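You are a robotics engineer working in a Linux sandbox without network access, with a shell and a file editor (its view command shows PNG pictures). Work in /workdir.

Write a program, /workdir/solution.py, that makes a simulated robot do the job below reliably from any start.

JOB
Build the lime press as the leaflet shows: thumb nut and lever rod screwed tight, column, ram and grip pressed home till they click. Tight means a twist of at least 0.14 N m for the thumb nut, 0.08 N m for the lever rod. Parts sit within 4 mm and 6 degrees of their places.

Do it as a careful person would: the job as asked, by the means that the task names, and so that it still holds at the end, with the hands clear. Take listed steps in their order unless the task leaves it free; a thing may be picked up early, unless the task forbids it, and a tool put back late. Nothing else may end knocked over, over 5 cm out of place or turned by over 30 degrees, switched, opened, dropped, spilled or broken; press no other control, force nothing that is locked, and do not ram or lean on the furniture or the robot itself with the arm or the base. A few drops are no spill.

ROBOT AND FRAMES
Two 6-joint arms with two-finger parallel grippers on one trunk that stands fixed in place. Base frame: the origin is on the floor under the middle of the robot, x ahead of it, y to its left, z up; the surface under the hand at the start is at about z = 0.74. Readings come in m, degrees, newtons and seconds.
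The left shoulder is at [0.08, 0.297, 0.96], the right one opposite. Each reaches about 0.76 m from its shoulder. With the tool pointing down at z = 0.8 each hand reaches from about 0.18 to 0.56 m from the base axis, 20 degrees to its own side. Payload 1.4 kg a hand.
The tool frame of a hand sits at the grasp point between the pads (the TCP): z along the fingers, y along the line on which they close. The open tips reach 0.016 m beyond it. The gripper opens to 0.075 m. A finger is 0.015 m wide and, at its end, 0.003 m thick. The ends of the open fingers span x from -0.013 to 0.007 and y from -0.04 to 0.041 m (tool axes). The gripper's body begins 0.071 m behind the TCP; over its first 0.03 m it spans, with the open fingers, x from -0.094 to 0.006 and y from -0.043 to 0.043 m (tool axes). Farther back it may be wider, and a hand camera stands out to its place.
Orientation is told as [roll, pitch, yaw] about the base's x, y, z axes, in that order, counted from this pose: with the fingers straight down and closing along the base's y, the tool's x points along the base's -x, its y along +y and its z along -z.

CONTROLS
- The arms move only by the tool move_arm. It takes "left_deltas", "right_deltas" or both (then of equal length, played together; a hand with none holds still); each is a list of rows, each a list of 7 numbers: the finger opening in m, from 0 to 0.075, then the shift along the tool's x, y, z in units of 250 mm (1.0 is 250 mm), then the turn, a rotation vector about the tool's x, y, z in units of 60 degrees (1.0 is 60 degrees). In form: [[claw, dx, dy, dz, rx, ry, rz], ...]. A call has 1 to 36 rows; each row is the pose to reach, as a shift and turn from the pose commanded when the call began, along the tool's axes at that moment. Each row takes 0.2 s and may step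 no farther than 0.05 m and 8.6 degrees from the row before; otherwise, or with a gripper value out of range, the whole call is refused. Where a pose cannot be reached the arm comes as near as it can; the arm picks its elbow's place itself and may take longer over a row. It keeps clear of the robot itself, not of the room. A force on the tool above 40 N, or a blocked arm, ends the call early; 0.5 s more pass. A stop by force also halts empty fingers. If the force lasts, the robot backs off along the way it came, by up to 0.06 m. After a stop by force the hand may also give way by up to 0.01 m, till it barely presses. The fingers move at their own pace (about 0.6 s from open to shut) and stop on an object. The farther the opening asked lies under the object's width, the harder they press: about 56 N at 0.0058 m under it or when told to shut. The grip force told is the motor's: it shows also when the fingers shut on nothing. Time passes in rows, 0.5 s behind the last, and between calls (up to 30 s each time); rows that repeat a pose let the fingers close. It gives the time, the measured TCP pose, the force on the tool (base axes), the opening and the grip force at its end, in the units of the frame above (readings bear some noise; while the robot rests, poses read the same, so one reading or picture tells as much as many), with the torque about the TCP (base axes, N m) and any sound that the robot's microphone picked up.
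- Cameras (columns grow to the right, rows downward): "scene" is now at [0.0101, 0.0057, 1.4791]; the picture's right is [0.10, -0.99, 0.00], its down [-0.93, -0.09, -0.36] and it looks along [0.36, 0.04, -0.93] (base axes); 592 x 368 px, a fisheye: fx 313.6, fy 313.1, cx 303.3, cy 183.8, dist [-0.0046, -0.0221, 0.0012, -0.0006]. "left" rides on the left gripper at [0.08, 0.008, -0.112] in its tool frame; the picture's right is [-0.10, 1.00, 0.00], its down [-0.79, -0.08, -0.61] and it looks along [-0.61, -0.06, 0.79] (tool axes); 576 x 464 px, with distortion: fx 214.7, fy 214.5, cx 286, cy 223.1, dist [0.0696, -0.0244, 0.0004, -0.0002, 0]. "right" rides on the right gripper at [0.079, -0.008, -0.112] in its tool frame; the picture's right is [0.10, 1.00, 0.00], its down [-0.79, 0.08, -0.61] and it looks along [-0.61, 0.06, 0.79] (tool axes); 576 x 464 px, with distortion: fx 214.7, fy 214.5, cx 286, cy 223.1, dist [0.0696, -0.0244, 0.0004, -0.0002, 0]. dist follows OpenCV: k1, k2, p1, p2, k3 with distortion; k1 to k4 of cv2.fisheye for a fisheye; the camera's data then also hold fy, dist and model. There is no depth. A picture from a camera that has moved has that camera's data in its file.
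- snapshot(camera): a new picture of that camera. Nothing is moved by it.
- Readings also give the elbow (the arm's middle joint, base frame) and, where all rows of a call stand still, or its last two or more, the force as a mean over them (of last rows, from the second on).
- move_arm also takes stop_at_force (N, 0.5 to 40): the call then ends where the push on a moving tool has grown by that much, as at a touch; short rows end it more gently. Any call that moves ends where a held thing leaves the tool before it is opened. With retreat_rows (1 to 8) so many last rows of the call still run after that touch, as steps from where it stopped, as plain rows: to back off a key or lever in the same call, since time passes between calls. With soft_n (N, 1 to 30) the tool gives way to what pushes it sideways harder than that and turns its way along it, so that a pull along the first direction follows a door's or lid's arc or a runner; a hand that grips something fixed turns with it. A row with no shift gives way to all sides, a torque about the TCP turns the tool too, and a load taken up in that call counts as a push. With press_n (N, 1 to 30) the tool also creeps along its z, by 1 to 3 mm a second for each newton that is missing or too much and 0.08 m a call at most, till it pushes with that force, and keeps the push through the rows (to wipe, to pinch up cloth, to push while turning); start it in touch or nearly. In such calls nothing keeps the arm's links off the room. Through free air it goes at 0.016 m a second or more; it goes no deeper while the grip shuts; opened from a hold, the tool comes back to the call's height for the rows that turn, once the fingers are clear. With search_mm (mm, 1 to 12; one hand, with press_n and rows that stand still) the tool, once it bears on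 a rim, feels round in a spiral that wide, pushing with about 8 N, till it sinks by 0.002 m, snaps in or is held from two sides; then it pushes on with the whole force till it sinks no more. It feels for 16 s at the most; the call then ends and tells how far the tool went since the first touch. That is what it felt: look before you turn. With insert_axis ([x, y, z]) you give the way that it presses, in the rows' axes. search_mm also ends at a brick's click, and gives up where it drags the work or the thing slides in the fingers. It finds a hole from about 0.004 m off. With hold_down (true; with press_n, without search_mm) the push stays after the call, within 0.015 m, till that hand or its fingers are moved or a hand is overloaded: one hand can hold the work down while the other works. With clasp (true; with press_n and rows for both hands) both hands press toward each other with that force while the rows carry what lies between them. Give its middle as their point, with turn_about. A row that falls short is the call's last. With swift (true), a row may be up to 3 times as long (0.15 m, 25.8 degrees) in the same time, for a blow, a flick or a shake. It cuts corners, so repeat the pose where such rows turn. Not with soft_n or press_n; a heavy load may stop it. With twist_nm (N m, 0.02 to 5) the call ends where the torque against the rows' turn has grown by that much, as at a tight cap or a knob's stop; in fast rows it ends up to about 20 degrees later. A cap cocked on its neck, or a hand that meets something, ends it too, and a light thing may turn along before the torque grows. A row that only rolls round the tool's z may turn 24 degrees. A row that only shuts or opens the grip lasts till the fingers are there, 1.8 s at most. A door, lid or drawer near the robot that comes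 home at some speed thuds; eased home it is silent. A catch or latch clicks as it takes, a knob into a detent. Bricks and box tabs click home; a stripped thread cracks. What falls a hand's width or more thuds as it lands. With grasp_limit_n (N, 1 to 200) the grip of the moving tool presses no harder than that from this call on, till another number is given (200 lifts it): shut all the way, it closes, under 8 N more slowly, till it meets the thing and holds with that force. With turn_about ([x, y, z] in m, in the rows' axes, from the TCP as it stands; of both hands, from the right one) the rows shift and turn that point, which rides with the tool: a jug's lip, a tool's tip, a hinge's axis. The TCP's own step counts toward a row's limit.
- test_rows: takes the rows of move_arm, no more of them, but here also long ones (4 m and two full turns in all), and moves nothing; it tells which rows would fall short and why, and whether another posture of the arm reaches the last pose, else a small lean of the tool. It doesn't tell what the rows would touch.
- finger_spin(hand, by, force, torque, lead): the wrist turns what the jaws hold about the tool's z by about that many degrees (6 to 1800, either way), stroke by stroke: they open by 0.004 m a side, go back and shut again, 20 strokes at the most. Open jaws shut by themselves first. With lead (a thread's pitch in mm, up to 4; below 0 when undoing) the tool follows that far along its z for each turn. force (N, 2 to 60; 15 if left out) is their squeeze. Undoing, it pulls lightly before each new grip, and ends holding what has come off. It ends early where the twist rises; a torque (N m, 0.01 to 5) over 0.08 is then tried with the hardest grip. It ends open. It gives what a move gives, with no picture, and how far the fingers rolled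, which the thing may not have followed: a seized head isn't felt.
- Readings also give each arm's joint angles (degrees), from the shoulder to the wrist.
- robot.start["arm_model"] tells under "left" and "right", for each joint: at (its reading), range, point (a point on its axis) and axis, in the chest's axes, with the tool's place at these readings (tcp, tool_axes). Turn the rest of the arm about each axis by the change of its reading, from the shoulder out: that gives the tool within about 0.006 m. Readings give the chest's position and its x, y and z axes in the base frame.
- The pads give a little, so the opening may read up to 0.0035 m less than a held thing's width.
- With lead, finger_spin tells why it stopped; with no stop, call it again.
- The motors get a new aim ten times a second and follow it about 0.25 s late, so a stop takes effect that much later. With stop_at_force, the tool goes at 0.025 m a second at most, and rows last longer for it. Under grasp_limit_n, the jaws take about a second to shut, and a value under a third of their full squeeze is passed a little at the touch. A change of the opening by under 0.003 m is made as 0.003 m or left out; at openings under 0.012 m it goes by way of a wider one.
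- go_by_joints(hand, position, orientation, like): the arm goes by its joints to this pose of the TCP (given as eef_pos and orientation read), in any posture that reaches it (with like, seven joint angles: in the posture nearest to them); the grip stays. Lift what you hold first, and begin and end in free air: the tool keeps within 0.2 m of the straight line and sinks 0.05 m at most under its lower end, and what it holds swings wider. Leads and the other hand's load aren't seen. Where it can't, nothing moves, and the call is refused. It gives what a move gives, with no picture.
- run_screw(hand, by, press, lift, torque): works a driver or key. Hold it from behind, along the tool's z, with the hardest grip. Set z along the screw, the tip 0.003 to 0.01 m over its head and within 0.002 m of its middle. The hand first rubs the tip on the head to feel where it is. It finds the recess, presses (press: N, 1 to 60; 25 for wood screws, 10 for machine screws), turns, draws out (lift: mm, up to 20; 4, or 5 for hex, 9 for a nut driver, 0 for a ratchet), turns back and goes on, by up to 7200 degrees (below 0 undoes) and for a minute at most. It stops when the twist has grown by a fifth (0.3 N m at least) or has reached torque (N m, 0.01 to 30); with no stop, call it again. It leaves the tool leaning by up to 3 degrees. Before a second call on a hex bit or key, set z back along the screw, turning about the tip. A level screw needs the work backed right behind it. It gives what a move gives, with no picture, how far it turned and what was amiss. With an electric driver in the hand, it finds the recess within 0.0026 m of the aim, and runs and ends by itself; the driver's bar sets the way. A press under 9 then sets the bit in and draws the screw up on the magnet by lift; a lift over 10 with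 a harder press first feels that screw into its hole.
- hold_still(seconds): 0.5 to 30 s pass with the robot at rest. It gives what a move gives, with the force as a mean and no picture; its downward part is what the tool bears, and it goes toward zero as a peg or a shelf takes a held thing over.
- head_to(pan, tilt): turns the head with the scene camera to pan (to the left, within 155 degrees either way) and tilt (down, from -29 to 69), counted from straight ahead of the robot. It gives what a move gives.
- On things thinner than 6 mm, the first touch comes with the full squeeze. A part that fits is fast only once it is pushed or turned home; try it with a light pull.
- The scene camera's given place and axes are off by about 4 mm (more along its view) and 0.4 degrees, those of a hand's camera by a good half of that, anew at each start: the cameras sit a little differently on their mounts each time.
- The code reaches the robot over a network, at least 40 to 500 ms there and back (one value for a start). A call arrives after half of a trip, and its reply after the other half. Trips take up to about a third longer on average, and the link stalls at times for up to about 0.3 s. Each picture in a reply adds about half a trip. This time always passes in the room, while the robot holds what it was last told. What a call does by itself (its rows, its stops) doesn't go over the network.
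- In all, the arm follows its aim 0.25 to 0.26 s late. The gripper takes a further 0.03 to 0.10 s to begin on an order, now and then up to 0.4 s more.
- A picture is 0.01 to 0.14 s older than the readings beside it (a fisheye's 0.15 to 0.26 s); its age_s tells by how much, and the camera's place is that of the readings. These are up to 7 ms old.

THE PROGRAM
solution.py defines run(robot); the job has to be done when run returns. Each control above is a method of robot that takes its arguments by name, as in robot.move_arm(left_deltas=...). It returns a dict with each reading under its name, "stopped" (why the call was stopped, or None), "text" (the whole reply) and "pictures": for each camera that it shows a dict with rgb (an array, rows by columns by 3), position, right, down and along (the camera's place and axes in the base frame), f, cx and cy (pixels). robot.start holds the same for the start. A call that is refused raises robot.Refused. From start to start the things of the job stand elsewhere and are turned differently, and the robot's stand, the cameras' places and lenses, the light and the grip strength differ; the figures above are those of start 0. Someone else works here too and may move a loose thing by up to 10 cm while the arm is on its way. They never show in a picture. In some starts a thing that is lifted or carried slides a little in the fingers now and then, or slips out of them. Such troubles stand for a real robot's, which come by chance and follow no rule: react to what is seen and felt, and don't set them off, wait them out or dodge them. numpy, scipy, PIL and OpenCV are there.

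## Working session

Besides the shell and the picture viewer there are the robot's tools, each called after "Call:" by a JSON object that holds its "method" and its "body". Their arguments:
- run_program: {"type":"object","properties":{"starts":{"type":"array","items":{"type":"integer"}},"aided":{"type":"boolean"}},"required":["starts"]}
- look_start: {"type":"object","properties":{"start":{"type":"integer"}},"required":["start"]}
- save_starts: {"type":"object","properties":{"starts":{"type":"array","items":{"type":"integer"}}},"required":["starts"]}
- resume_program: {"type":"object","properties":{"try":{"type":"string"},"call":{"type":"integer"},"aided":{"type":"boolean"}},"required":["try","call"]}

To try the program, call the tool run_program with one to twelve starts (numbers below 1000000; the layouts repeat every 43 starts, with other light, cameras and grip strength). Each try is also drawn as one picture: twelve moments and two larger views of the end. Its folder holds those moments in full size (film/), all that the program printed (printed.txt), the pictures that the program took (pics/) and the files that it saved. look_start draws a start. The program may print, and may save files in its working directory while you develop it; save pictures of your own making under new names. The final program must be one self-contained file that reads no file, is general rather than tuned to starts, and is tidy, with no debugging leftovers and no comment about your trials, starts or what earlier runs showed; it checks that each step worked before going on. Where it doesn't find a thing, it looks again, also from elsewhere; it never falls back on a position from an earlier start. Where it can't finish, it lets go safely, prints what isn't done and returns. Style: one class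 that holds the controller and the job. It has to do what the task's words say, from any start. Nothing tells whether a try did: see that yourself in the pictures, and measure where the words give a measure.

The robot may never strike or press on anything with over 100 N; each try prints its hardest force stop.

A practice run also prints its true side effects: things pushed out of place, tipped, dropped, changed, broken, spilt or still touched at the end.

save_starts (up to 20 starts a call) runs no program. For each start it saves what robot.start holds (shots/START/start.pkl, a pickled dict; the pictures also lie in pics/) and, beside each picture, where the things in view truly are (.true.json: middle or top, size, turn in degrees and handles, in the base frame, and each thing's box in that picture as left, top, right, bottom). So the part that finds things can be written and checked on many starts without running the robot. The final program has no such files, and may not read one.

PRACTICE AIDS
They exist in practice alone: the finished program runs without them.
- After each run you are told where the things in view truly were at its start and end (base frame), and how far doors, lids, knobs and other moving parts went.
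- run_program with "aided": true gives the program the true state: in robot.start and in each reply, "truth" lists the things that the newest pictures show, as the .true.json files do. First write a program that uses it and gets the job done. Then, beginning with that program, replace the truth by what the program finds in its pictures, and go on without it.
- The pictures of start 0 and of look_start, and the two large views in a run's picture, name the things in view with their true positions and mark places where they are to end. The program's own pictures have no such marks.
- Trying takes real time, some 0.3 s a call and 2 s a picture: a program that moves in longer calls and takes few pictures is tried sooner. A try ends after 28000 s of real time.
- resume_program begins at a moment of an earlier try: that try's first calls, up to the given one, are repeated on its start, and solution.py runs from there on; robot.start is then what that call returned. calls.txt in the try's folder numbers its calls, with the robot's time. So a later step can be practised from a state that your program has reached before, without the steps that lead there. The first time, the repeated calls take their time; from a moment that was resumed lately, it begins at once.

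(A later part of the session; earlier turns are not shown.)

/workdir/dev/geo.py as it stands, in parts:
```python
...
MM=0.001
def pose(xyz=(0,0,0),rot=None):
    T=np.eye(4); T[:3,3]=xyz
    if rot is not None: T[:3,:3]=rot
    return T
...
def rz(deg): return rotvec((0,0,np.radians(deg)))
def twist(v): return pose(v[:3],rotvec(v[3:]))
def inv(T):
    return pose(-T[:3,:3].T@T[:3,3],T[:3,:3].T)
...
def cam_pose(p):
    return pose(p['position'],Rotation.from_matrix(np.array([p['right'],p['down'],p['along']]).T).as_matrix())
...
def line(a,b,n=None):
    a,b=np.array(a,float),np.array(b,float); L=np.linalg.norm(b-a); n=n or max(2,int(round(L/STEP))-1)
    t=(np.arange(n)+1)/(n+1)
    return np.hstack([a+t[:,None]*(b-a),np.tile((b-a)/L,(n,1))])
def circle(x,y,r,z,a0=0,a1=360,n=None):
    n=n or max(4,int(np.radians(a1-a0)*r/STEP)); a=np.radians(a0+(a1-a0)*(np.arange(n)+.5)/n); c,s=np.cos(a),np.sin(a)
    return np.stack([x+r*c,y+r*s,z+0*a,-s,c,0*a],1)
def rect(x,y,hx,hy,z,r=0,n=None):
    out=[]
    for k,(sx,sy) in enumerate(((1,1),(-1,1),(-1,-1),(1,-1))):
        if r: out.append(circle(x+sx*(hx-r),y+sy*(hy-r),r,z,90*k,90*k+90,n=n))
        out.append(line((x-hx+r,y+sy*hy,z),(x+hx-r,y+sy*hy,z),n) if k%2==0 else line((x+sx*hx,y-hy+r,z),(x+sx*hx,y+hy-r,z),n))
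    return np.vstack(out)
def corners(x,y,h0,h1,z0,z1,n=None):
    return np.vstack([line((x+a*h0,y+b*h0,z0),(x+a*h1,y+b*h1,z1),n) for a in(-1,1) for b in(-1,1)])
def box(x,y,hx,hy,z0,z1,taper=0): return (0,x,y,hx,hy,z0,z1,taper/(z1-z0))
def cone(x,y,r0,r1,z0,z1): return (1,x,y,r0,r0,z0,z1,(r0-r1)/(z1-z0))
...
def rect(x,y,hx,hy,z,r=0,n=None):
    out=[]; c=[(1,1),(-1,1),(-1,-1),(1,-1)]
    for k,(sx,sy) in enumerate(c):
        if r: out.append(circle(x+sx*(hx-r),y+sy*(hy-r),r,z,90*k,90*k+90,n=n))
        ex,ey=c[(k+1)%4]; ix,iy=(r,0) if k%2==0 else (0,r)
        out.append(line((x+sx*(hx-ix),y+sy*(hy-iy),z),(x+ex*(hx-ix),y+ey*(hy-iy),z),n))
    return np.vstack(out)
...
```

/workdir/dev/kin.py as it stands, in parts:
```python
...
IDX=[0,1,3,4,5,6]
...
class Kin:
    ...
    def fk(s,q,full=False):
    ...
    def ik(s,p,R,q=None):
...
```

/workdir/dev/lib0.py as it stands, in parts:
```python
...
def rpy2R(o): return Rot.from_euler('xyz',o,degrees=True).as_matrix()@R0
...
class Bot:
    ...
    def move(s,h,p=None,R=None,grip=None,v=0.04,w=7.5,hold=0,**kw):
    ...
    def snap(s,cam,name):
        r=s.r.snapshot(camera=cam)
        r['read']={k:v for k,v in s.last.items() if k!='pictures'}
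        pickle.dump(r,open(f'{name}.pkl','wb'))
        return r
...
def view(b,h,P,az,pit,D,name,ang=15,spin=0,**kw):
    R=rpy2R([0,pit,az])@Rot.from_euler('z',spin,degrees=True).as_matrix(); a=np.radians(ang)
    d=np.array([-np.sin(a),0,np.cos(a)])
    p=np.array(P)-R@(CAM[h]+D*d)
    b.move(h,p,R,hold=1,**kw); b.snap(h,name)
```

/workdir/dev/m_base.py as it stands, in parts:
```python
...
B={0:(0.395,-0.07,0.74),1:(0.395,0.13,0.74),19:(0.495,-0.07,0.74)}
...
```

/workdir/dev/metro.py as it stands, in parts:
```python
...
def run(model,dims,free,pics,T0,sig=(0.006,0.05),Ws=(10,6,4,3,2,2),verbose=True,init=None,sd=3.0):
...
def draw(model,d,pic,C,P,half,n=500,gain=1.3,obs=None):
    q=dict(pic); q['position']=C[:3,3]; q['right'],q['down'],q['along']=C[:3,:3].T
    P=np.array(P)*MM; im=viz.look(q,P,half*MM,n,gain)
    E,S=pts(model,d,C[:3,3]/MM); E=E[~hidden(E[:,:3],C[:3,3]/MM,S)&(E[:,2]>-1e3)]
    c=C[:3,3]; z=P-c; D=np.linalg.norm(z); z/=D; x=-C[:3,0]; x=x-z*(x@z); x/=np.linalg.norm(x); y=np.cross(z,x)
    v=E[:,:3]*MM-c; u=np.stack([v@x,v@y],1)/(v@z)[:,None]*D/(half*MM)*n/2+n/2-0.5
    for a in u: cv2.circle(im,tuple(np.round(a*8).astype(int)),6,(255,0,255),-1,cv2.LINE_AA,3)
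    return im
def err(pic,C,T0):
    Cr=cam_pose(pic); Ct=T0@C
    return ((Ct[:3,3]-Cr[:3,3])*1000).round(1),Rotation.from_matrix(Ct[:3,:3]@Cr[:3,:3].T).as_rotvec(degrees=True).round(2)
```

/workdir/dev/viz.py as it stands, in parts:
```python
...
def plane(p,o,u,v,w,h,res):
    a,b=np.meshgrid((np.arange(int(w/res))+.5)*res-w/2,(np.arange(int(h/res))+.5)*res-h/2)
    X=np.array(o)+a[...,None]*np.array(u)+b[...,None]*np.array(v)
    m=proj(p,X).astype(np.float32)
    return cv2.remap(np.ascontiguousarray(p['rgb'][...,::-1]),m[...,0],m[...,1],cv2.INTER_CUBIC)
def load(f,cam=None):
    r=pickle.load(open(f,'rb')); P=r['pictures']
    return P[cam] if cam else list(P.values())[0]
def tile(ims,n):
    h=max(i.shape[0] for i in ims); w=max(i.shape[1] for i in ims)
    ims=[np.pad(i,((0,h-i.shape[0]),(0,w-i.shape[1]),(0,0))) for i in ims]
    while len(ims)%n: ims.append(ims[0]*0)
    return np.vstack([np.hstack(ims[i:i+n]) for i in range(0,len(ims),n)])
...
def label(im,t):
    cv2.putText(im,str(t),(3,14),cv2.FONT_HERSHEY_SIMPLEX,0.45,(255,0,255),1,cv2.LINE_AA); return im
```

Call:
{"method": "run_program", "body": {"starts": [0]}}

```text
start 0: the program ran to its end; ended at 115 s after 98 calls; force stops 0; side effects: none; picture: runs/006_start0/film.png
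truly, at the start (base frame, m): juice cup middle [0.267, 0.058, 0.767], turned -174.0 degrees; ring arm middle [0.465, 0.171, 0.757], turned 47.0 degrees; funnel middle [0.46, -0.33, 0.784], turned -94.0 degrees; strainer cone middle [0.299, 0.305, 0.752], turned 76.0 degrees; pressing dome middle [0.222, -0.294, 0.76], turned 103.0 degrees; spacer sleeve middle [0.22, 0.182, 0.759], turned 22.0 degrees; gear head middle [0.452, 0.318, 0.756], turned -138.0 degrees; square column middle [0.464, -0.264, 0.853], turned -94.0 degrees; thumb nut middle [0.434, -0.185, 0.749], turned -33.0 degrees; ram middle [0.456, -0.384, 0.797], turned -94.0 degrees; lever rod middle [0.453, -0.424, 0.803], turned -94.0 degrees; lever grip middle [0.305, -0.304, 0.752], turned -88.0 degrees; parts holder middle [0.459, -0.336, 0.767], turned -94.0 degrees; crank middle [0.449, 0.518, 0.762], turned -82.0 degrees; leaflet middle [0.681, 0.079, 0.873], turned -86.0 degrees; steel comb middle [0.549, 0.503, 0.781], turned -90.0 degrees
truly, at the end (base frame, m): juice cup middle [0.267, 0.058, 0.767], turned -174.0 degrees; ring arm middle [0.465, 0.171, 0.757], turned 47.0 degrees; funnel middle [0.46, -0.33, 0.784], turned -94.0 degrees; strainer cone middle [0.299, 0.305, 0.752], turned 76.0 degrees; pressing dome middle [0.222, -0.294, 0.76], turned 103.0 degrees; spacer sleeve middle [0.22, 0.182, 0.759], turned 22.0 degrees; gear head middle [0.452, 0.318, 0.756], turned -138.0 degrees; square column middle [0.464, -0.264, 0.853], turned -94.0 degrees; thumb nut middle [0.434, -0.185, 0.749], turned -33.0 degrees; ram middle [0.456, -0.384, 0.797], turned -94.0 degrees; lever rod middle [0.453, -0.424, 0.803], turned -94.0 degrees; lever grip middle [0.305, -0.304, 0.752],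 turned -88.0 degrees; leaflet middle [0.681, 0.079, 0.873], turned -86.0 degrees; parts holder middle [0.459, -0.336, 0.767], turned -94.0 degrees; press base middle [0.395, -0.07, 0.764], turned -90.0 degrees
```

```bash
cd /workdir; python3 -c "
import numpy as np; np.set_printoptions(precision=2,suppress=True,linewidth=200,threshold=100000)
o=np.load('runs/006_start0/o.npy'); 
for i in range(48): print(o[i,:10].round(2),o[48+i,1:7].round(2))
print(o[:5,-1])"
```

```text
[ 0.   -0.29 -0.88  0.14  0.41  0.31  0.41 -0.4   0.    1.7 ] [-0.05 -0.14 -0.43 -0.5  -0.09 -0.2 ]
[ 0.25 -0.13 -0.6   0.07  0.35  0.29  0.37 -1.8   1.1   1.7 ] [-0.05 -0.13 -0.24 -0.31 -0.18  0.09]
[ 0.5   0.09 -0.18  0.07  0.34  0.38  0.45 -1.    1.8   0.  ] [-0.01 -0.12 -0.22 -0.3  -0.15  0.12]
[ 0.75  0.15  0.26  0.24  0.47  0.37  0.4  -2.8   2.5   0.1 ] [ 0.19  0.02 -0.02 -0.05  0.32  0.22]
[ 1.    0.31  0.38  0.33  0.52  0.64  0.61 -4.9   3.9   0.4 ] [0.26 0.34 0.5  0.65 0.39 0.54]
[ 1.25  0.42  0.76  0.68  0.79  0.74  0.83 -2.1   2.5   0.1 ] [0.33 0.35 0.46 0.6  0.55 0.59]
[ 1.5   0.56  0.92  1.02  1.26  0.97  1.1  -3.2   1.4   1.1 ] [0.58 0.8  1.08 1.26 1.   1.19]
[ 1.75  0.69  1.13  1.04  1.28  1.18  1.35 -3.1   2.7  -0.9 ] [0.8  1.06 1.15 1.28 1.36 1.39]
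[ 2.    0.76  1.53  1.7   1.73  1.42  1.64 -3.8   3.3  -0.1 ] [1.   1.29 1.39 1.49 1.8  1.57]
[ 1.75  0.88  1.46  1.66  1.75  1.46  1.57 -0.4   0.4   0.3 ] [0.89 1.27 1.41 1.52 1.61 1.5 ]
[ 1.5   0.79  1.48  1.66  1.73  1.37  1.58  1.2  -0.3  -0.1 ] [0.83 1.27 1.36 1.48 1.74 1.52]
[ 1.25  0.79  1.43  1.56  1.38  1.38  1.35  2.6  -1.4   1.4 ] [0.72 1.26 1.39 1.52 1.42 1.28]
[ 1.    0.75  1.46  1.65  1.55  1.36  1.32  1.5  -0.1  -0.1 ] [0.69 1.17 1.16 0.98 1.27 1.32]
[ 0.75  0.59  1.41  1.1   1.15  1.1   1.11  3.   -2.    0.2 ] [0.59 1.22 1.28 1.14 1.11 1.2 ]
[ 0.5   0.55  1.33  1.06  1.1   1.11  1.01  1.9  -2.2  -0.7 ] [0.48 1.1  1.03 0.92 0.84 0.79]
[ 0.25  0.45  0.98  0.48  0.37  0.7   0.78  1.5  -1.7  -0.3 ] [0.45 1.15 1.04 0.98 0.81 0.76]
[ 0.    0.39  0.82  0.33  0.18  0.71  0.43  4.   -2.7  -0.5 ] [0.36 0.87 0.64 0.77 0.59 0.54]
[-0.25  0.27  0.74  0.43  0.27  0.56  0.26  2.1  -1.5  -1.6 ] [0.19 0.82 0.66 0.73 0.34 0.21]
[-0.5  -0.04  0.25 -0.24 -0.28 -0.08 -0.11  4.   -1.9  -0.9 ] [ 0.04  0.47  0.49  0.61  0.12 -0.22]
[-0.75 -0.12  0.26 -0.36 -0.41 -0.13 -0.18  2.4  -1.8  -0.8 ] [-0.14  0.05 -0.05  0.11 -0.28 -0.2 ]
[-1.   -0.32 -0.35 -0.88 -0.8  -0.55 -0.38  2.1  -3.2  -0.2 ] [-0.3   0.01 -0.16 -0.06 -0.61 -0.58]
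[-1.25 -0.35 -0.59 -1.07 -0.86 -0.6  -0.78  2.8  -2.1   0.2 ] [-0.32 -0.66 -1.06 -0.9  -0.51 -1.02]
[-1.5  -0.67 -0.96 -1.42 -1.4  -1.11 -1.07  2.8  -1.9   0.  ] [-0.44 -0.6  -0.98 -0.87 -0.71 -1.09]
[-1.75 -0.89 -1.18 -1.53 -1.39 -1.26 -1.23  1.1   0.1  -0.5 ] [-0.77 -0.98 -1.29 -1.18 -1.24 -1.08]
[-2.   -0.89 -1.35 -1.68 -1.55 -1.3  -1.6  -0.7  -0.8  -0.4 ] [-0.93 -0.92 -1.28 -1.22 -1.53 -1.34]
[-1.75 -0.87 -1.35 -1.67 -1.55 -1.36 -1.66  1.2  -1.3  -0.5 ] [-0.93 -1.06 -1.4  -1.3  -1.58 -1.5 ]
[-1.5  -0.84 -1.34 -1.68 -1.57 -1.33 -1.63 -0.8  -0.5  -0.9 ] [-0.86 -1.06 -1.39 -1.3  -1.44 -1.41]
[-1.25 -0.63 -1.37 -1.7  -1.47 -1.06 -1.34 -2.6   2.1  -0.7 ] [-0.83 -1.05 -1.41 -1.32 -1.49 -1.44]
[-1.   -0.63 -1.38 -1.69 -1.45 -1.06 -1.34 -1.1  -0.1  -0.5 ] [-0.65 -1.   -1.34 -1.11 -1.17 -1.24]
[-0.75 -0.54 -1.35 -1.45 -1.15 -0.97 -0.9  -3.8   1.7   0.3 ] [-0.61 -0.95 -1.23 -0.95 -1.15 -1.17]
[-0.5  -0.56 -1.26 -1.51 -1.19 -1.07 -0.91 -3.1   2.2   0.5 ] [-0.6  -0.97 -1.14 -0.64 -1.06 -0.78]
[-0.25 -0.43 -1.03 -0.86 -0.49 -0.74 -0.68 -2.7   2.6  -0.3 ] [-0.52 -0.93 -1.18 -0.83 -1.   -0.73]
[ 0.   -0.2  -0.76 -0.77 -0.39 -0.44 -0.36 -2.7   1.7  -0.3 ] [-0.42 -0.7  -0.81 -0.59 -0.82 -0.34]
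[ 0.25 -0.2  -0.52 -0.49 -0.16 -0.3  -0.22 -3.4   1.2   0.4 ] [-0.28 -0.34 -0.27 -0.21 -0.5  -0.26]
[ 0.5  -0.02 -0.34 -0.15  0.2  -0.15  0.06 -3.4   1.5   0.5 ] [-0.04 -0.22 -0.24 -0.22 -0.08 -0.19]
[ 0.75  0.08 -0.2  -0.17  0.12  0.11  0.37 -2.8   1.7  -0.2 ] [0.07 0.1  0.13 0.13 0.15 0.38]
[ 1.    0.26  0.05  0.05  0.18  0.36  0.66 -2.2   1.5  -0.4 ] [0.23 0.06 0.05 0.09 0.38 0.48]
[ 1.25  0.29  0.52  0.45  0.41  0.42  0.82 -2.6   0.2  -0.2 ] [0.32 0.43 0.49 0.75 0.57 0.81]
[ 1.5   0.67  0.89  0.92  0.99  1.21  1.03 -4.    3.9   0.3 ] [0.48 0.5  0.5  0.79 0.79 0.9 ]
[ 1.75  0.9   0.94  1.05  1.26  1.38  1.36 -4.4   2.7   0.  ] [0.69 0.85 0.65 0.98 1.13 1.14]
[ 2.    0.93  1.23  1.18  1.31  1.6   1.62 -2.9   2.9   0.1 ] [0.79 1.2  0.98 1.16 1.53 1.44]
[ 2.    0.93  1.21  1.19  1.33  1.6   1.62 -2.8   3.1   0.8 ] [0.79 1.2  0.98 1.16 1.53 1.44]
[-2.   -0.8  -0.86 -1.05 -1.   -1.58 -1.63  3.3  -2.4  -0.3 ] [-0.91 -1.07 -1.37 -1.26 -1.58 -1.77]
[ 2.    1.02  1.35  1.41  1.41  1.76  1.45 -4.6   2.   -0.6 ] [0.99 0.89 1.29 1.78 1.91 1.79]
[-2.   -0.88 -0.96 -1.29 -1.33 -1.55 -1.68  4.2  -2.9  -0.1 ] [-0.83 -1.33 -1.42 -0.96 -1.26 -1.56]
[ 0.   -0.31 -0.94 -0.87 -0.41 -0.33 -0.22  0.6   0.8   0.2 ] [-0.38 -1.16 -1.01 -0.34 -0.38 -0.31]
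[ 0.   -0.24 -0.93 -0.88 -0.44 -0.28 -0.17 -2.3   1.2   0.4 ] [-0.4  -0.8  -0.71 -0.3  -0.48 -0.39]
[ 0.   -0.24 -0.93 -0.88 -0.44 -0.28 -0.17 -2.1   1.3   0.4 ] [-0.4  -0.8  -0.71 -0.3  -0.48 -0.39]
[3.4 4.4 5.6 6.7 7.7]
```

```bash
cd /workdir; export OMP_NUM_THREADS=1 OPENBLAS_NUM_THREADS=1; cat > dev/k3.py <<'EOF'
import sys; sys.path.insert(0,'dev')
from geo import *; from kin import *; from lib0 import rpy2R
import pickle
D=pickle.load(open('tmp/camfits.pkl','rb'))
for (st,h),L in D.items():
    s=pickle.load(open(f'shots/{st}/start.pkl','rb')); k=Kin(s['arm_model'][h],np.array(s['chest position'])); E=[];X=[];Y=[]
    for l in L:
        r=l['read']; q=np.radians(np.array(r[h+'_joint angles'])[IDX]); Tq=pose(*k.fk(q)); Tr=pose(r[h+'_eef_pos'],rpy2R(r[h+'_orientation']))
        f=lambda T:np.r_[T[:3,3]*1e3,Rotation.from_matrix(T[:3,:3]).as_rotvec(degrees=True)]
        E.append(f(inv(Tq)@Tr)); X.append(inv(Tr)@l['Cr']); Y.append(inv(Tq)@l['Cr'])
    print(st,h,'joints vs pose',np.std(E,0).round(2),'cam vs pose',np.std([f(x@inv(X[0])) for x in X],0).round(2),'cam vs joints',np.std([f(x@inv(Y[0])) for x in Y],0).round(2))
print(X[0], L[0]['read']['chest position'], L[5]['read']['chest position'], L[5]['read']['chest axes'])
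EOF
python3 dev/k3.py
```

```text
0 left joints vs pose [0.27 0.25 0.24 0.04 0.05 0.04] cam vs pose [0.32 0.18 0.24 0.04 0.06 0.04] cam vs joints [0.31 0.29 0.29 0.06 0.05 0.06]
0 right joints vs pose [0.25 0.14 0.18 0.04 0.05 0.04] cam vs pose [0.34 0.2  0.22 0.04 0.04 0.04] cam vs joints [0.41 0.21 0.25 0.04 0.05 0.04]
1 left joints vs pose [0.28 0.21 0.2  0.05 0.05 0.05] cam vs pose [0.27 0.2  0.2  0.03 0.04 0.03] cam vs joints [0.38 0.25 0.25 0.03 0.06 0.04]
1 right joints vs pose [0.31 0.3  0.24 0.07 0.05 0.05] cam vs pose [0.29 0.18 0.21 0.04 0.05 0.05] cam vs joints [0.47 0.32 0.27 0.05 0.07 0.06]
19 left joints vs pose [0.29 0.25 0.19 0.05 0.04 0.05] cam vs pose [0.28 0.25 0.24 0.05 0.06 0.04] cam vs joints [0.36 0.32 0.33 0.05 0.07 0.07]
19 right joints vs pose [0.28 0.22 0.24 0.05 0.06 0.05] cam vs pose [0.49 0.3  0.21 0.06 0.05 0.06] cam vs joints [0.51 0.34 0.26 0.08 0.05 0.07]
[[ 0.0976 -0.7876 -0.6084  0.0812]
 [ 0.9952  0.0759  0.0614 -0.0073]
 [-0.0022 -0.6115  0.7912 -0.113 ]
 [ 0.      0.      0.      1.    ]] [-0.0002, -0.0, 0.9601] [-0.0002, -0.0, 0.9601] [[1.0, 0.0, 0.0], [0.0, 1.0, 0.0], [0.0, 0.0, 1.0]]
```

```bash
cd /workdir; export OMP_NUM_THREADS=1 OPENBLAS_NUM_THREADS=1; cat > dev/m_parts.py <<'EOF'
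from metro import *
import pickle
def ring(d):
    b=d['b']; h=d['h']; w=d['w']; ro=d['ro']; t=d['t']; a=np.degrees(np.arcsin(w/ro)); xe=-75+np.sqrt(ro*ro-w*w)
    E=[rect(0,0,b,b,h,n=10),rect(0,0,b,b,0,n=10),rect(0,0,d['hole'],d['hole'],h,n=8),corners(0,0,b,b,0,h,n=10),circle(-75,0,ro,t,a,360-a,n=60),circle(-75,0,ro,0,a,360-a,n=60),circle(-75,0,d['ri'],t,n=60)]
    E+=[line((xe,s*w,z),(-b,s*w,z),8) for s in(-1,1) for z in(0,d['tw'])]
    return dict(edges=np.vstack(E),solids=[box(0,0,b,b,0,h),box(-30,0,16,w,0,t)],round=[cone(-75,0,ro,ro,0,t)])
def head(d):
    b=d['b']; h=d['h']; w=d['w']; r=d['r']; t=d['t']; sx,sy=d['sx'],d['sy']; a=np.degrees(np.arcsin(min(w/r,1))); xe=-75+np.sqrt(max(r*r-w*w,0)); p=d['p']
    E=[rect(0,0,b,b,h,n=10),rect(0,0,b,b,0,n=10),rect(0,0,d['hole'],d['hole'],h,n=8),corners(0,0,b,b,0,h,n=10),circle(-75,0,r,d['tr'],a,360-a,n=30),circle(-75,0,r,0,a,360-a,n=30),circle(-75,0,d['ri'],d['tr']-1,n=24)]
    E+=[line((xe,s*w,z),(-b,s*w,z),16) for s in(-1,1) for z in(d['z0'],t)]
    E+=[circle(sx,sy,d['sr'],d['sh'],n=30),circle(sx,sy,d['si'],d['sh']-1,n=20),rect(sx,sy,p,p,d['p0'],n=8),rect(sx,sy,p,p,d['p1'],n=8)]
    return dict(edges=np.vstack(E),solids=[box(0,0,b,b,0,h),box(-45,0,30,w,d['z0'],t),box(sx,sy,p,p,d['p0'],d['p1'])],round=[cone(-75,0,r,r,0,d['tr']),cone(sx,sy,d['sr'],d['sr'],d['p1'],d['sh'])])
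def place(c,yaw,off): 
    R=rz(yaw+90); return pose(np.array([c[0],c[1],0.74])-R@np.array([*off,0])*MM,R)
if __name__=='__main__':
    ims=[]
    pics=[viz.load(f'runs/003_start0/ring{i}.pkl') for i in range(4)]
    T0=place((0.465,0.171),47,(-46,0)); dims=dict(b=16,h=34,hole=9.8,w=10,ro=33,ri=26,t=10,tw=10)
    d,C,obs=run(ring,dims,['b','hole','w','ro','ri','t','tw','h'],pics,T0)
    ims+=[draw(ring,d,p,c,(-45,0,15),70,400,1.7) for p,c in zip(pics,C)]
    for p,c in zip(pics,C): print(err(p,c,T0))
    pics=[viz.load(f'runs/003_start0/gear{i}.pkl') for i in range(4)]
    T0=place((0.452,0.318),-138,(-36,-11)); dims=dict(b=16,h=32,hole=9.8,w=11,r=13,ri=5,t=32,tr=32,z0=2,sx=-40,sy=-26,sr=10.5,si=4.5,sh=30,p=12,p0=3,p1=11)
    d,C,obs=run(head,dims,[k for k in dims if k!='h'],pics,T0,Ws=(8,6,4,3,2,2,2))
    ims+=[draw(head,d,p,c,(-36,-10,15),65,400,1.7) for p,c in zip(pics,C)]
    for p,c in zip(pics,C): print(err(p,c,T0))
    cv2.imwrite('tmp/a.png',viz.tile(ims,4))
EOF
python3 dev/m_parts.py
```

```text
{'b': 15.93, 'hole': 9.47, 'w': 10.74, 'ro': 32.88, 'ri': 26.64, 't': 9.13, 'tw': 8.65, 'h': 33.3} med res px 0.12
(array([-4.7, -3.9,  2.6]), array([ 1.35, -1.7 ,  0.77]))
(array([-7.4, -1.8,  3.9]), array([ 1.32, -1.91,  1.17]))
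(array([-5.8, -5.9,  1.2]), array([ 1.01, -2.21,  1.17]))
(array([-5.8,  0.3,  6.3]), array([ 1.47, -1.72,  0.7 ]))
{'b': 15.65, 'hole': 9.21, 'w': 12.68, 'r': 13.88, 'ri': 5.0, 't': 30.21, 'tr': 31.89, 'z0': 2.31, 'sx': -39.93, 'sy': -25.92, 'sr': 10.97, 'si': 4.5, 'sh': 30.17, 'p': 11.74, 'p0': 2.74, 'p1': 10.24} med res px 0.147
(array([-4.1, -6.2,  2.7]), array([ 1.97, -1.48,  0.99]))
(array([-6.9, -3.7,  4.5]), array([ 1.32, -1.35,  1.69]))
(array([-3.4, -5.6,  2.6]), array([ 0.69, -1.6 ,  1.58]))
(array([-5.9,  1.1,  5.9]), array([ 1.14, -1.03,  1.25]))
```

View /workdir/tmp/a.png

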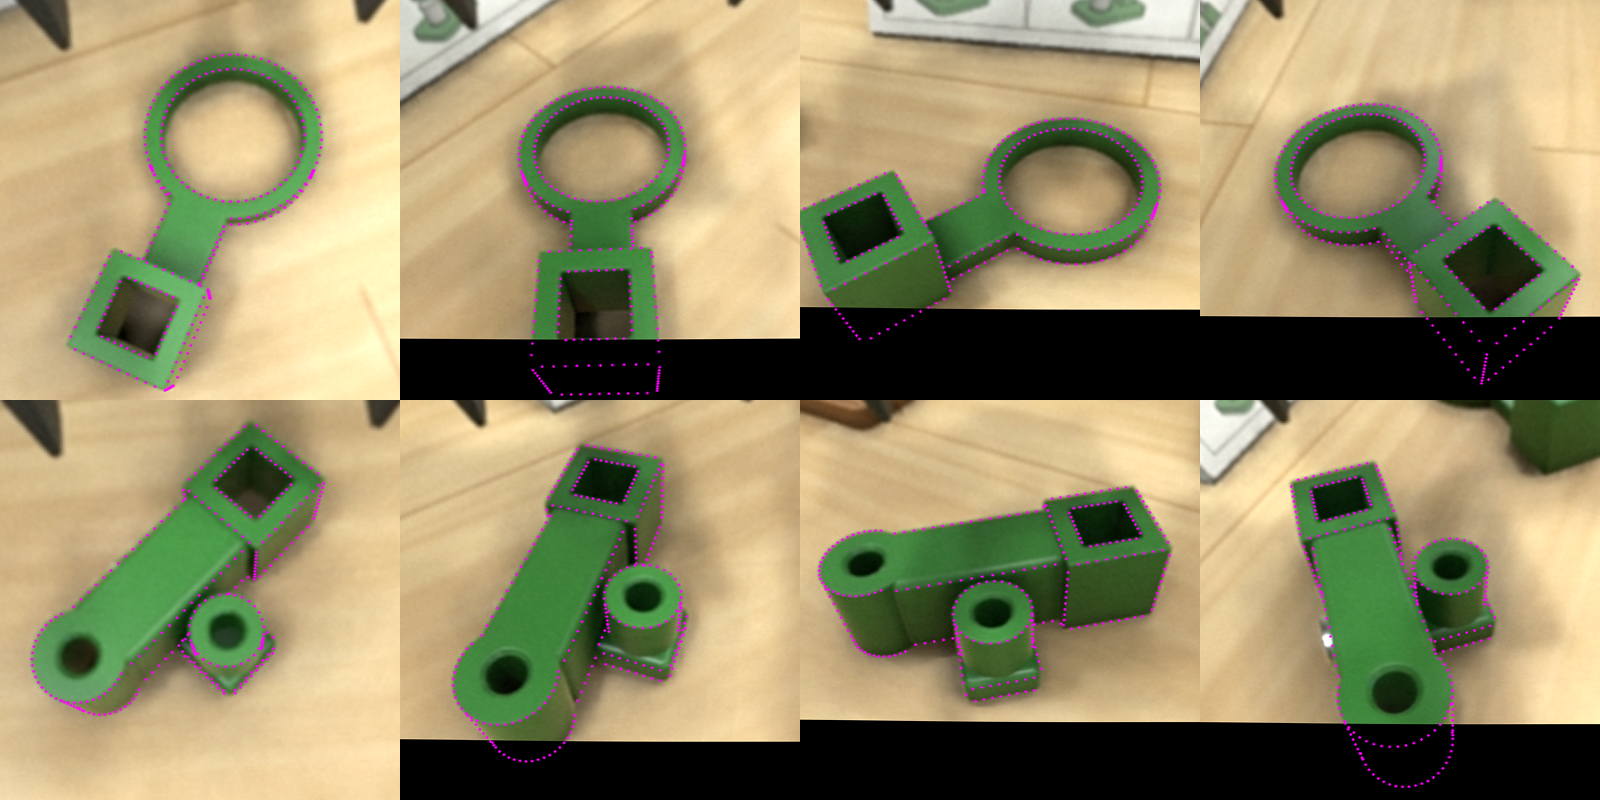

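```bash
cd /workdir; export OMP_NUM_THREADS=1 OPENBLAS_NUM_THREADS=1; cat > dev/m_hold.py <<'EOF'
from metro import *
import pickle
from kin import *
S0=pickle.load(open('shots/0/start.pkl','rb'))
CAL={'left':([0.3,-0.16,0.15,-1.77,1.79,0.86],[0.2,0.9,-5.,-0.25,0,-0.03],[3.7,1,-1.9,0.1,-0.67,-0.11],[0.04,0.03,.23]),'right':([-0.01,-0.77,0.3,-1.57,0.13,2.4],[-2,1.7,-2.4,-0.27,-0.03,0.07],[4.1,-2,0.4,-0.03,-0.42,0.11],[0.07,0.11,0.34])}
def tw(v): return twist(np.r_[np.array(v[:3])*MM,np.radians(v[3:])])
def truecam(p,h):
    from lib0 import rpy2R
    k=Kin(S0['arm_model'][h]); X=inv(pose(S0[h+'_eef_pos'],rpy2R(S0[h+'_orientation'])))@cam_pose(S0['pictures'][h])
    T=cam_pose(p)@inv(X); q,e=k.ik(T[:3,3],T[:3,:3]); p0,R,J,P=k.fk(q,True); A=J[3:].T
    ms=[(0.5*(P[1]+P[2]),1.2,2),(0.5*(P[2]+P[3]),1.0,3),(P[4],0.5,4),(P[5],0.4,5),(P[5]+R[:,2]*0.05,0.6,6)]
    G=np.array([sum(np.cross(c-P[j],[0,0,-9.81*m])@A[j] for c,m,n in ms if n>j) for j in range(6)])
    c=CAL[h]; return tw(c[2])@pose(*k.fk(q+np.radians(np.array(c[0])+np.r_[0,c[3],0,0]*G)))@X@tw(c[1])
def hold(d):
    c,f,r,o=-72,-6,48,88; w=d['w']
    E=[rect(0,0,108,36,d['pl'],d['pr'],n=20),rect(0,0,108,36,0,d['pr'],n=20),rect(c,0,d['sb'],d['sb'],54,n=6),rect(c,0,d['sb'],d['sb'],d['pl'],n=6),corners(c,0,d['sb'],d['sb'],14,54,n=8),
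       corners(c,0,w,w,54,d['c0'],n=6),corners(c,0,w,w,d['c1'],d['ct'],n=30),rect(c,0,13,13,d['c0'],n=6),rect(c,0,13,13,d['c1'],n=6),rect(c,0,w,w,d['ct'],n=8),circle(c,0,d['st']-1,212,n=10),
       circle(f,0,d['f0'],64,n=50),circle(f,0,d['f0'],d['fz0'],n=40),circle(f,0,d['f1'],d['fz1'],n=40),circle(f,0,d['fr'],14,n=20),
       circle(r,0,9,d['rz'],n=20),circle(r,0,d['rt'],100,n=20),circle(r,0,d['tr'],d['th'],n=20),circle(r,0,d['tr'],14,n=20),
       circle(o,0,8,d['o0'],n=20),circle(o,0,8,d['o1'],n=20),circle(o,0,d['ot']-1.5,112,n=12),circle(o,0,d['tr2'],d['th2'],n=20),circle(o,0,d['tr2'],14,n=20)]
    S=[box(0,0,104,34,0,14),box(c,0,d['sb'],d['sb'],14,54),box(c,0,w,w,14,d['ct']),box(c,0,13,13,d['c0'],d['c1'])]
    R=[cone(c,0,d['st'],d['st'],d['ct'],211),cone(f,0,d['f0'],d['f0'],d['fz0'],64),cone(f,0,d['f1'],d['f1'],d['fz1'],d['fz0']),cone(f,0,d['fr'],d['fr'],14,36),
       cone(r,0,9,9,d['rz'],98),cone(r,0,d['rs'],d['rs'],14,d['rz']),cone(r,0,d['tr'],d['tr'],14,d['th']),cone(o,0,8,8,d['o0'],d['o1']),cone(o,0,d['ot'],d['ot'],d['o1'],110),cone(o,0,d['tr2'],d['tr2'],14,d['th2'])]
    return dict(edges=np.vstack(E),solids=S,round=R)
dims=dict(pl=14,pr=8,sb=14,w=9,c0=78,c1=84,ct=196,st=4,f0=29,fz0=53,f1=26,fz1=42,fr=20,rz=86,rt=7.5,rs=4.6,tr=8.5,th=38,o0=37,o1=67,ot=4.8,tr2=8,th2=33)
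if __name__=='__main__':
    names=['hold1','hold1b','hold2','hold3','hold4','hold5']
    pics=[viz.load(f'runs/004_start0/{n}.pkl') for n in names]; T0=pose((0.459,-0.336,0.74),rz(-94))
    init=[inv(T0)@truecam(p,'right') for p in pics]
    d,C,obs=run(hold,dims,list(dims),pics,T0,init=init,Ws=(5,4,3,2,2,2),sig=(0.0015,0.005))
    V=[((68,0,65),60),((68,0,75),45),((-20,0,50),95),((-72,0,110),115),((-72,0,195),30),((34,0,65),75)]
    cv2.imwrite('tmp/a.png',viz.tile([draw(hold,d,p,c,*v,500,1.2) for p,c,v in zip(pics,C,V)],3))
    for a,b in zip(init,C): print((b[:3,3]-a[:3,3])*1000)
EOF
python3 dev/m_hold.py
```

```text
{'pl': 13.18, 'pr': 8.3, 'sb': 14.79, 'w': 8.84, 'c0': 80.15, 'c1': 86.37, 'ct': 196.23, 'st': 3.66, 'f0': 28.89, 'fz0': 52.56, 'f1': 25.26, 'fz1': 41.33, 'fr': 21.91, 'rz': 86.49, 'rt': 7.07, 'rs': 4.95, 'tr': 9.69, 'th': 39.77, 'o0': 38.69, 'o1': 69.93, 'ot': 4.88, 'tr2': 9.68, 'th2': 35.73} med res px 0.177
[1.0214 0.4512 0.9927]
[-0.5029  0.4491  0.847 ]
[0.9742 1.3342 2.3776]
[0.3413 0.8182 1.3583]
[ 1.5724 -3.0335  1.6546]
[1.2517 0.3219 0.7526]
```

View /workdir/tmp/a.png

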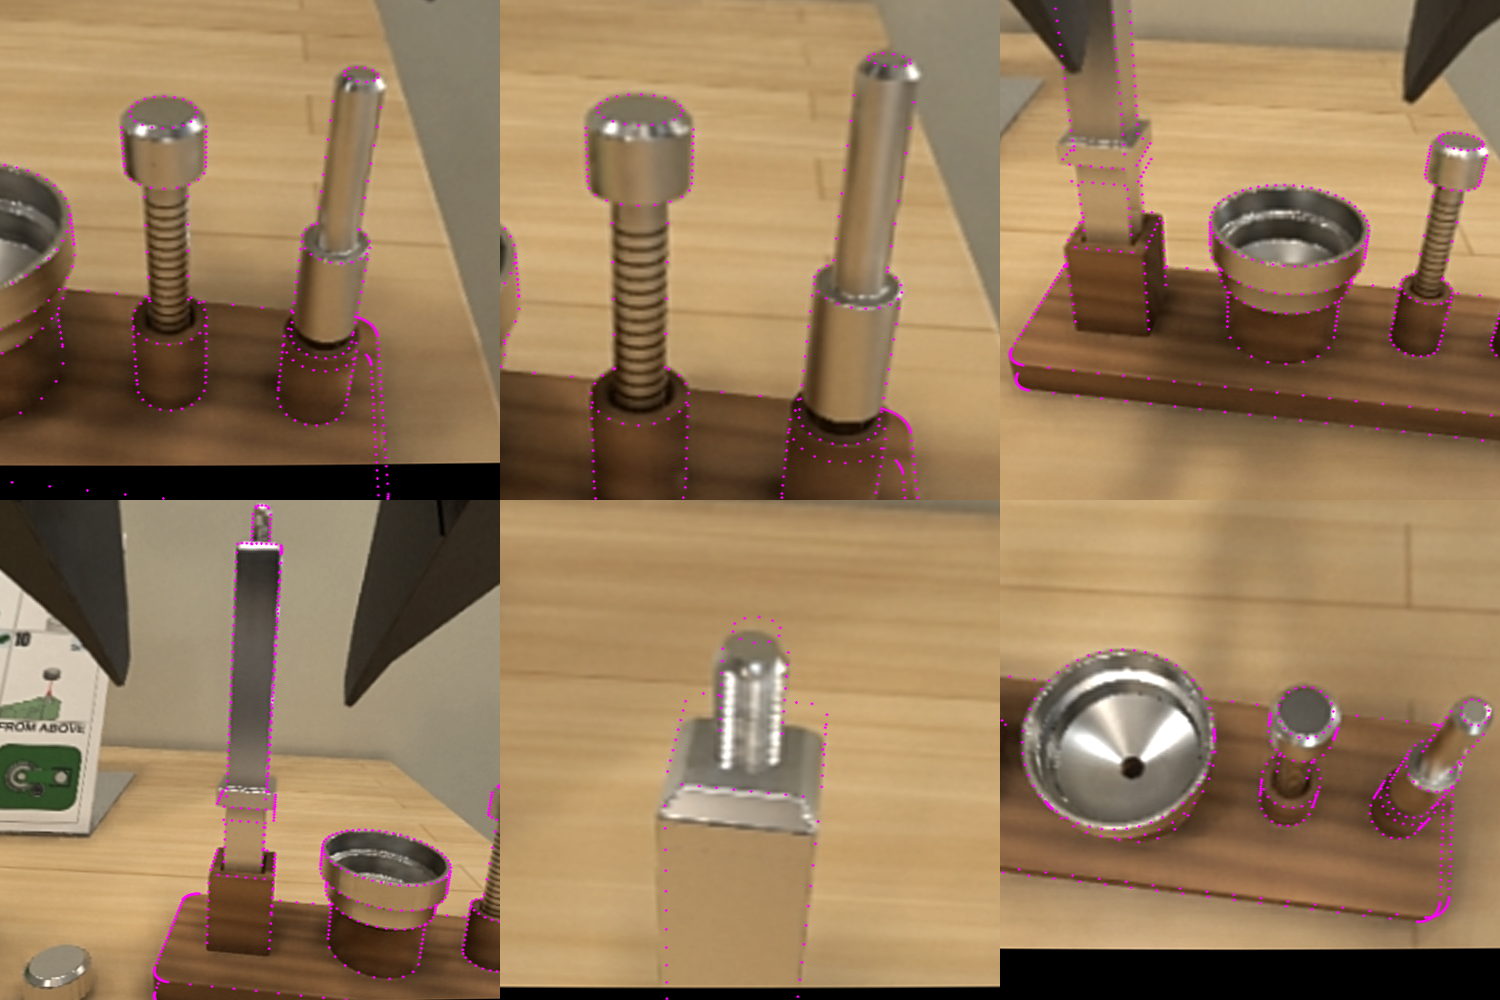

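```bash
cd /workdir; export OMP_NUM_THREADS=1 OPENBLAS_NUM_THREADS=1; cat > dev/t2.py <<'EOF'
from m_base import *
from scipy.optimize import least_squares
D=pickle.load(open('tmp/camfits.pkl','rb'))
for key in ((0,'right'),(19,'right'),(19,'left'),(1,'right')):
    L=D[key]; b=np.array(B[key[0]]); O=[]; res=0.001
    for l in L:
        p=dict(viz.load(l['f'])); C=l['C']; p['position']=C[:3,3]; p['right'],p['down'],p['along']=C[:3,:3].T
        im=viz.plane(p,b,(1,0,0),(0,1,0),0.5,0.5,res).astype(np.float32)
        wood=((im[...,2]>1.15*im[...,1])&(im[...,1]>1.15*im[...,0])&(im[...,2]>80)).astype(np.uint8)
        g=np.log(im.mean(2)+5); g=cv2.GaussianBlur(g,(0,0),1)-cv2.GaussianBlur(g,(0,0),4)
        O.append((g,cv2.erode(wood,np.ones((51,51),np.uint8),borderValue=0),C[:3,3]))
    A=[];y=[];W=[]
    for i in range(len(O)):
        for j in range(i):
            for u in range(40,461,30):
                for v in range(40,461,30):
                    if not(O[i][1][v,u] and O[j][1][v,u]): continue
                    X=b+[(u-250)*res,(v-250)*res,0]
                    if max(np.linalg.norm(X-O[k][2]) for k in(i,j))>0.33: continue
                    s=[(O[k][2]-X)[:2]/(O[k][2]-X)[2] for k in(i,j)]; ds=s[1]-s[0]
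                    if abs(ds[0])<0.3: continue
                    m=cv2.matchTemplate(O[j][0][v-15:v+16,u-20:u+21],O[i][0][v-15:v+16,u-15:u+16],cv2.TM_CCOEFF_NORMED)[0]; k=m.argmax()
                    if m[k]<0.7 or k in(0,10): continue
                    d=k-5+0.5*(m[k-1]-m[k+1])/(m[k-1]-2*m[k]+m[k+1])
                    A.append(-ds[0]*np.r_[1,X[:2]-b[:2]]); y.append(d)
    A=np.array(A);y=np.array(y); o=least_squares(lambda x:A@x-y,np.zeros(3),loss='cauchy',f_scale=0.4)
    print(key,len(y),'z off mm %.2f slope deg x %.2f y %.2f'%(o.x[0],np.degrees(o.x[1]/1e3),np.degrees(o.x[2]/1e3)),np.median(np.abs(o.fun)))
EOF
python3 dev/t2.py
```

```text
(0, 'right') 330 z off mm -0.03 slope deg x 0.15 y -0.07 0.2284217228123478
(19, 'right') 67 z off mm -0.43 slope deg x 0.14 y 0.07 0.18115329627406562
(19, 'left') 57 z off mm 1.95 slope deg x 0.98 y -0.60 0.20620963833218628
(1, 'right') 92 z off mm -1.08 slope deg x -0.73 y 0.07 0.3731370166311708
```

```bash
cd /workdir
cat > dev/e6.py <<'EOF'
def run(robot):
    import io,contextlib
    b=Bot(robot)
    with contextlib.redirect_stdout(io.StringIO()):
        b.move('left',[0.25,0.35,1.0],rpy2R([0,-20,0]))
        b.move('right',[0.3,-0.3,1.02],rpy2R([0,-30,0]))
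        b.move('right',[0.35,-0.03,0.92],rpy2R([0,-10,0]))
        for g in (0.075,0.05,0.025,0.0):
            b.move('right',grip=g,hold=5); b.snap('right',f'own{int(g*1000)}')
        b.move('right',[0.38,-0.03,0.92],rpy2R([0,-30,0]),grip=0.075)
        view(b,'left',[0.34,-0.03,0.99],-80,-55,0.26,'side0',ang=30)
        view(b,'left',[0.36,-0.03,0.96],-75,-55,0.22,'side1',ang=25)
        b.move('right',[0.38,-0.03,0.92],rpy2R([0,-10,60]),hold=1); b.snap('left','side2')
        b.move('right',[0.38,-0.03,0.92],rpy2R([0,-10,90]),hold=1); b.snap('left','side3')
        b.move('right',[0.38,-0.06,0.92],rpy2R([0,-10,-50]),hold=1); b.snap('left','side4')
        b.move('left',[0.25,0.35,1.0],rpy2R([0,-20,0]))
        b.move('right',[0.35,-0.1,0.95],rpy2R([0,-20,20]),hold=1)
    r=b.last
    r=robot.go_by_joints(hand='right',position=[0.36,-0.1,1.0],orientation=[0,-30,20],like=r['right_joint angles']); print(r['text'][:420])
    r=robot.go_by_joints(hand='right',position=[0.362,-0.1,1.0],orientation=[0,-30,20],like=r['right_joint angles']); print(r['text'][:12],r['right_eef_pos'],r['right_orientation'])
    r=robot.go_by_joints(hand='right',position=[0.362,-0.1,0.95],orientation=[0,-30,20],like=r['right_joint angles']); print(r['text'][:12],r['right_eef_pos'],r['right_orientation'])
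EOF
cat dev/lib0.py dev/kin.py dev/e6.py > solution.py
```

```text
(no output)
```

Call:
{"method": "run_program", "body": {"starts": [0], "aided": true}}

```text
start 0: the program ran to its end; ended at 46 s after 27 calls; force stops 0; side effects: none; picture: runs/007_start0/film.png
truly, at the start (base frame, m): juice cup middle [0.267, 0.058, 0.767], turned -174.0 degrees; ring arm middle [0.465, 0.171, 0.757], turned 47.0 degrees; funnel middle [0.46, -0.33, 0.784], turned -94.0 degrees; strainer cone middle [0.299, 0.305, 0.752], turned 76.0 degrees; pressing dome middle [0.222, -0.294, 0.76], turned 103.0 degrees; spacer sleeve middle [0.22, 0.182, 0.759], turned 22.0 degrees; gear head middle [0.452, 0.318, 0.756], turned -138.0 degrees; square column middle [0.464, -0.264, 0.853], turned -94.0 degrees; thumb nut middle [0.434, -0.185, 0.749], turned -33.0 degrees; ram middle [0.456, -0.384, 0.797], turned -94.0 degrees; lever rod middle [0.453, -0.424, 0.803], turned -94.0 degrees; lever grip middle [0.305, -0.304, 0.752], turned -88.0 degrees; parts holder middle [0.459, -0.336, 0.767], turned -94.0 degrees; crank middle [0.449, 0.518, 0.762], turned -82.0 degrees; leaflet middle [0.681, 0.079, 0.873], turned -86.0 degrees; steel comb middle [0.549, 0.503, 0.781], turned -90.0 degrees
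truly, at the end (base frame, m): juice cup middle [0.267, 0.058, 0.767], turned -174.0 degrees; ring arm middle [0.465, 0.171, 0.757], turned 47.0 degrees; funnel middle [0.46, -0.33, 0.784], turned -94.0 degrees; strainer cone middle [0.299, 0.305, 0.752], turned 76.0 degrees; pressing dome middle [0.222, -0.294, 0.76], turned 103.0 degrees; spacer sleeve middle [0.22, 0.182, 0.759], turned 22.0 degrees; gear head middle [0.452, 0.318, 0.756], turned -138.0 degrees; square column middle [0.464, -0.264, 0.853], turned -94.0 degrees; thumb nut middle [0.434, -0.185, 0.749], turned -33.0 degrees; ram middle [0.456, -0.384, 0.797], turned -94.0 degrees; lever rod middle [0.453, -0.424, 0.803], turned -94.0 degrees; lever grip middle [0.305, -0.304, 0.752], turned -88.0 degrees; press base middle [0.395, -0.07, 0.764], turned -90.0 degrees; parts holder middle [0.459, -0.336, 0.767], turned -94.0 degrees; crank middle [0.449, 0.518, 0.762], turned -82.0 degrees; leaflet middle [0.681, 0.079, 0.873], turned -86.0 degrees
time_s: 43.6
left_eef_pos: [0.2497, 0.3574, 1.0016]
left_orientation: [-0.5, -20.3, -1.1]
left_contact_force: [-1.1, -2.2, -2.5]
left_moment: [-0.01, -0.06, 0.03]
left_gripper_width: 0.075
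left_gripper_force: 0.1
left_joint angles: [-18.8, -24.5, 0.0, 118.6, 66.9, 82.8, -18.8]
left_elbow: [-0.0249, 0.2708, 1.2002]
right_eef_pos: [0.3575, -0.1022, 0.9924]
right_orientation: [-0.2, -28.4, 19.7]
right_contact_force: [0.
time_s: 44.7 [0.3592, -0.1017, 0.9946] [-0.1, -28.8, 19.9]
time_s: 45.9 [0.3629, -0.0991, 0.9557] [0.4, -30.5, 19.7]
```

```bash
cd /workdir; export OMP_NUM_THREADS=1 OPENBLAS_NUM_THREADS=1; cat > dev/t3.py <<'EOF'
from m_hold import *
from lib0 import rpy2R
ims=[]
for i in (0,1,2,3,4):
    r=pickle.load(open(f'runs/007_start0/side{i}.pkl','rb')); p=dict(r['pictures']['left']); C=truecam(p,'left'); rd=r['read']
    X=inv(pose(S0['right_eef_pos'],rpy2R(S0['right_orientation'])))@cam_pose(S0['pictures']['right'])
    Tc=pose(rd['right_eef_pos'],rpy2R(rd['right_orientation']))@X
    T=truecam(dict(position=Tc[:3,3],right=Tc[:3,0],down=Tc[:3,1],along=Tc[:3,2]),'right')@inv(X)
    C=inv(T)@C; p['position']=C[:3,3]; p['right'],p['down'],p['along']=C[:3,:3].T
    print(i,C[:3,3])
    if i in(0,1,4):
        im=viz.plane(p,(0,0.0 if i==0 else 0.04,-0.09),(1,0,0),(0,0,1),0.26,0.26,0.0005); o=(260,440)
    else:
        im=viz.plane(p,(-0.044,0,-0.09),(0,1,0),(0,0,1),0.26,0.26,0.0005); o=(260,440)
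    im=(255*(im/255)**0.55).astype(np.uint8)
    for k in range(-12,13,2):
        for j in range(-22,5,2): cv2.circle(im,(o[0]+k*20,o[1]+j*20),2 if k*j==0 else 1,(255,0,255),-1)
    ims.append(viz.label(im,i))
p=viz.load('runs/007_start0/own25.pkl'); ims.append((255*(p['rgb'][:,28:548,::-1]/255)**0.55).astype(np.uint8))
cv2.imwrite('tmp/a.png',viz.tile(ims,3))
EOF
python3 dev/t3.py
```

```text
0 [ 0.0493  0.2597 -0.1251]
1 [ 0.045   0.2224 -0.111 ]
2 [-0.1449  0.2036 -0.0482]
3 [-0.2114  0.1396 -0.0354]
4 [ 0.2329  0.084  -0.1214]
```

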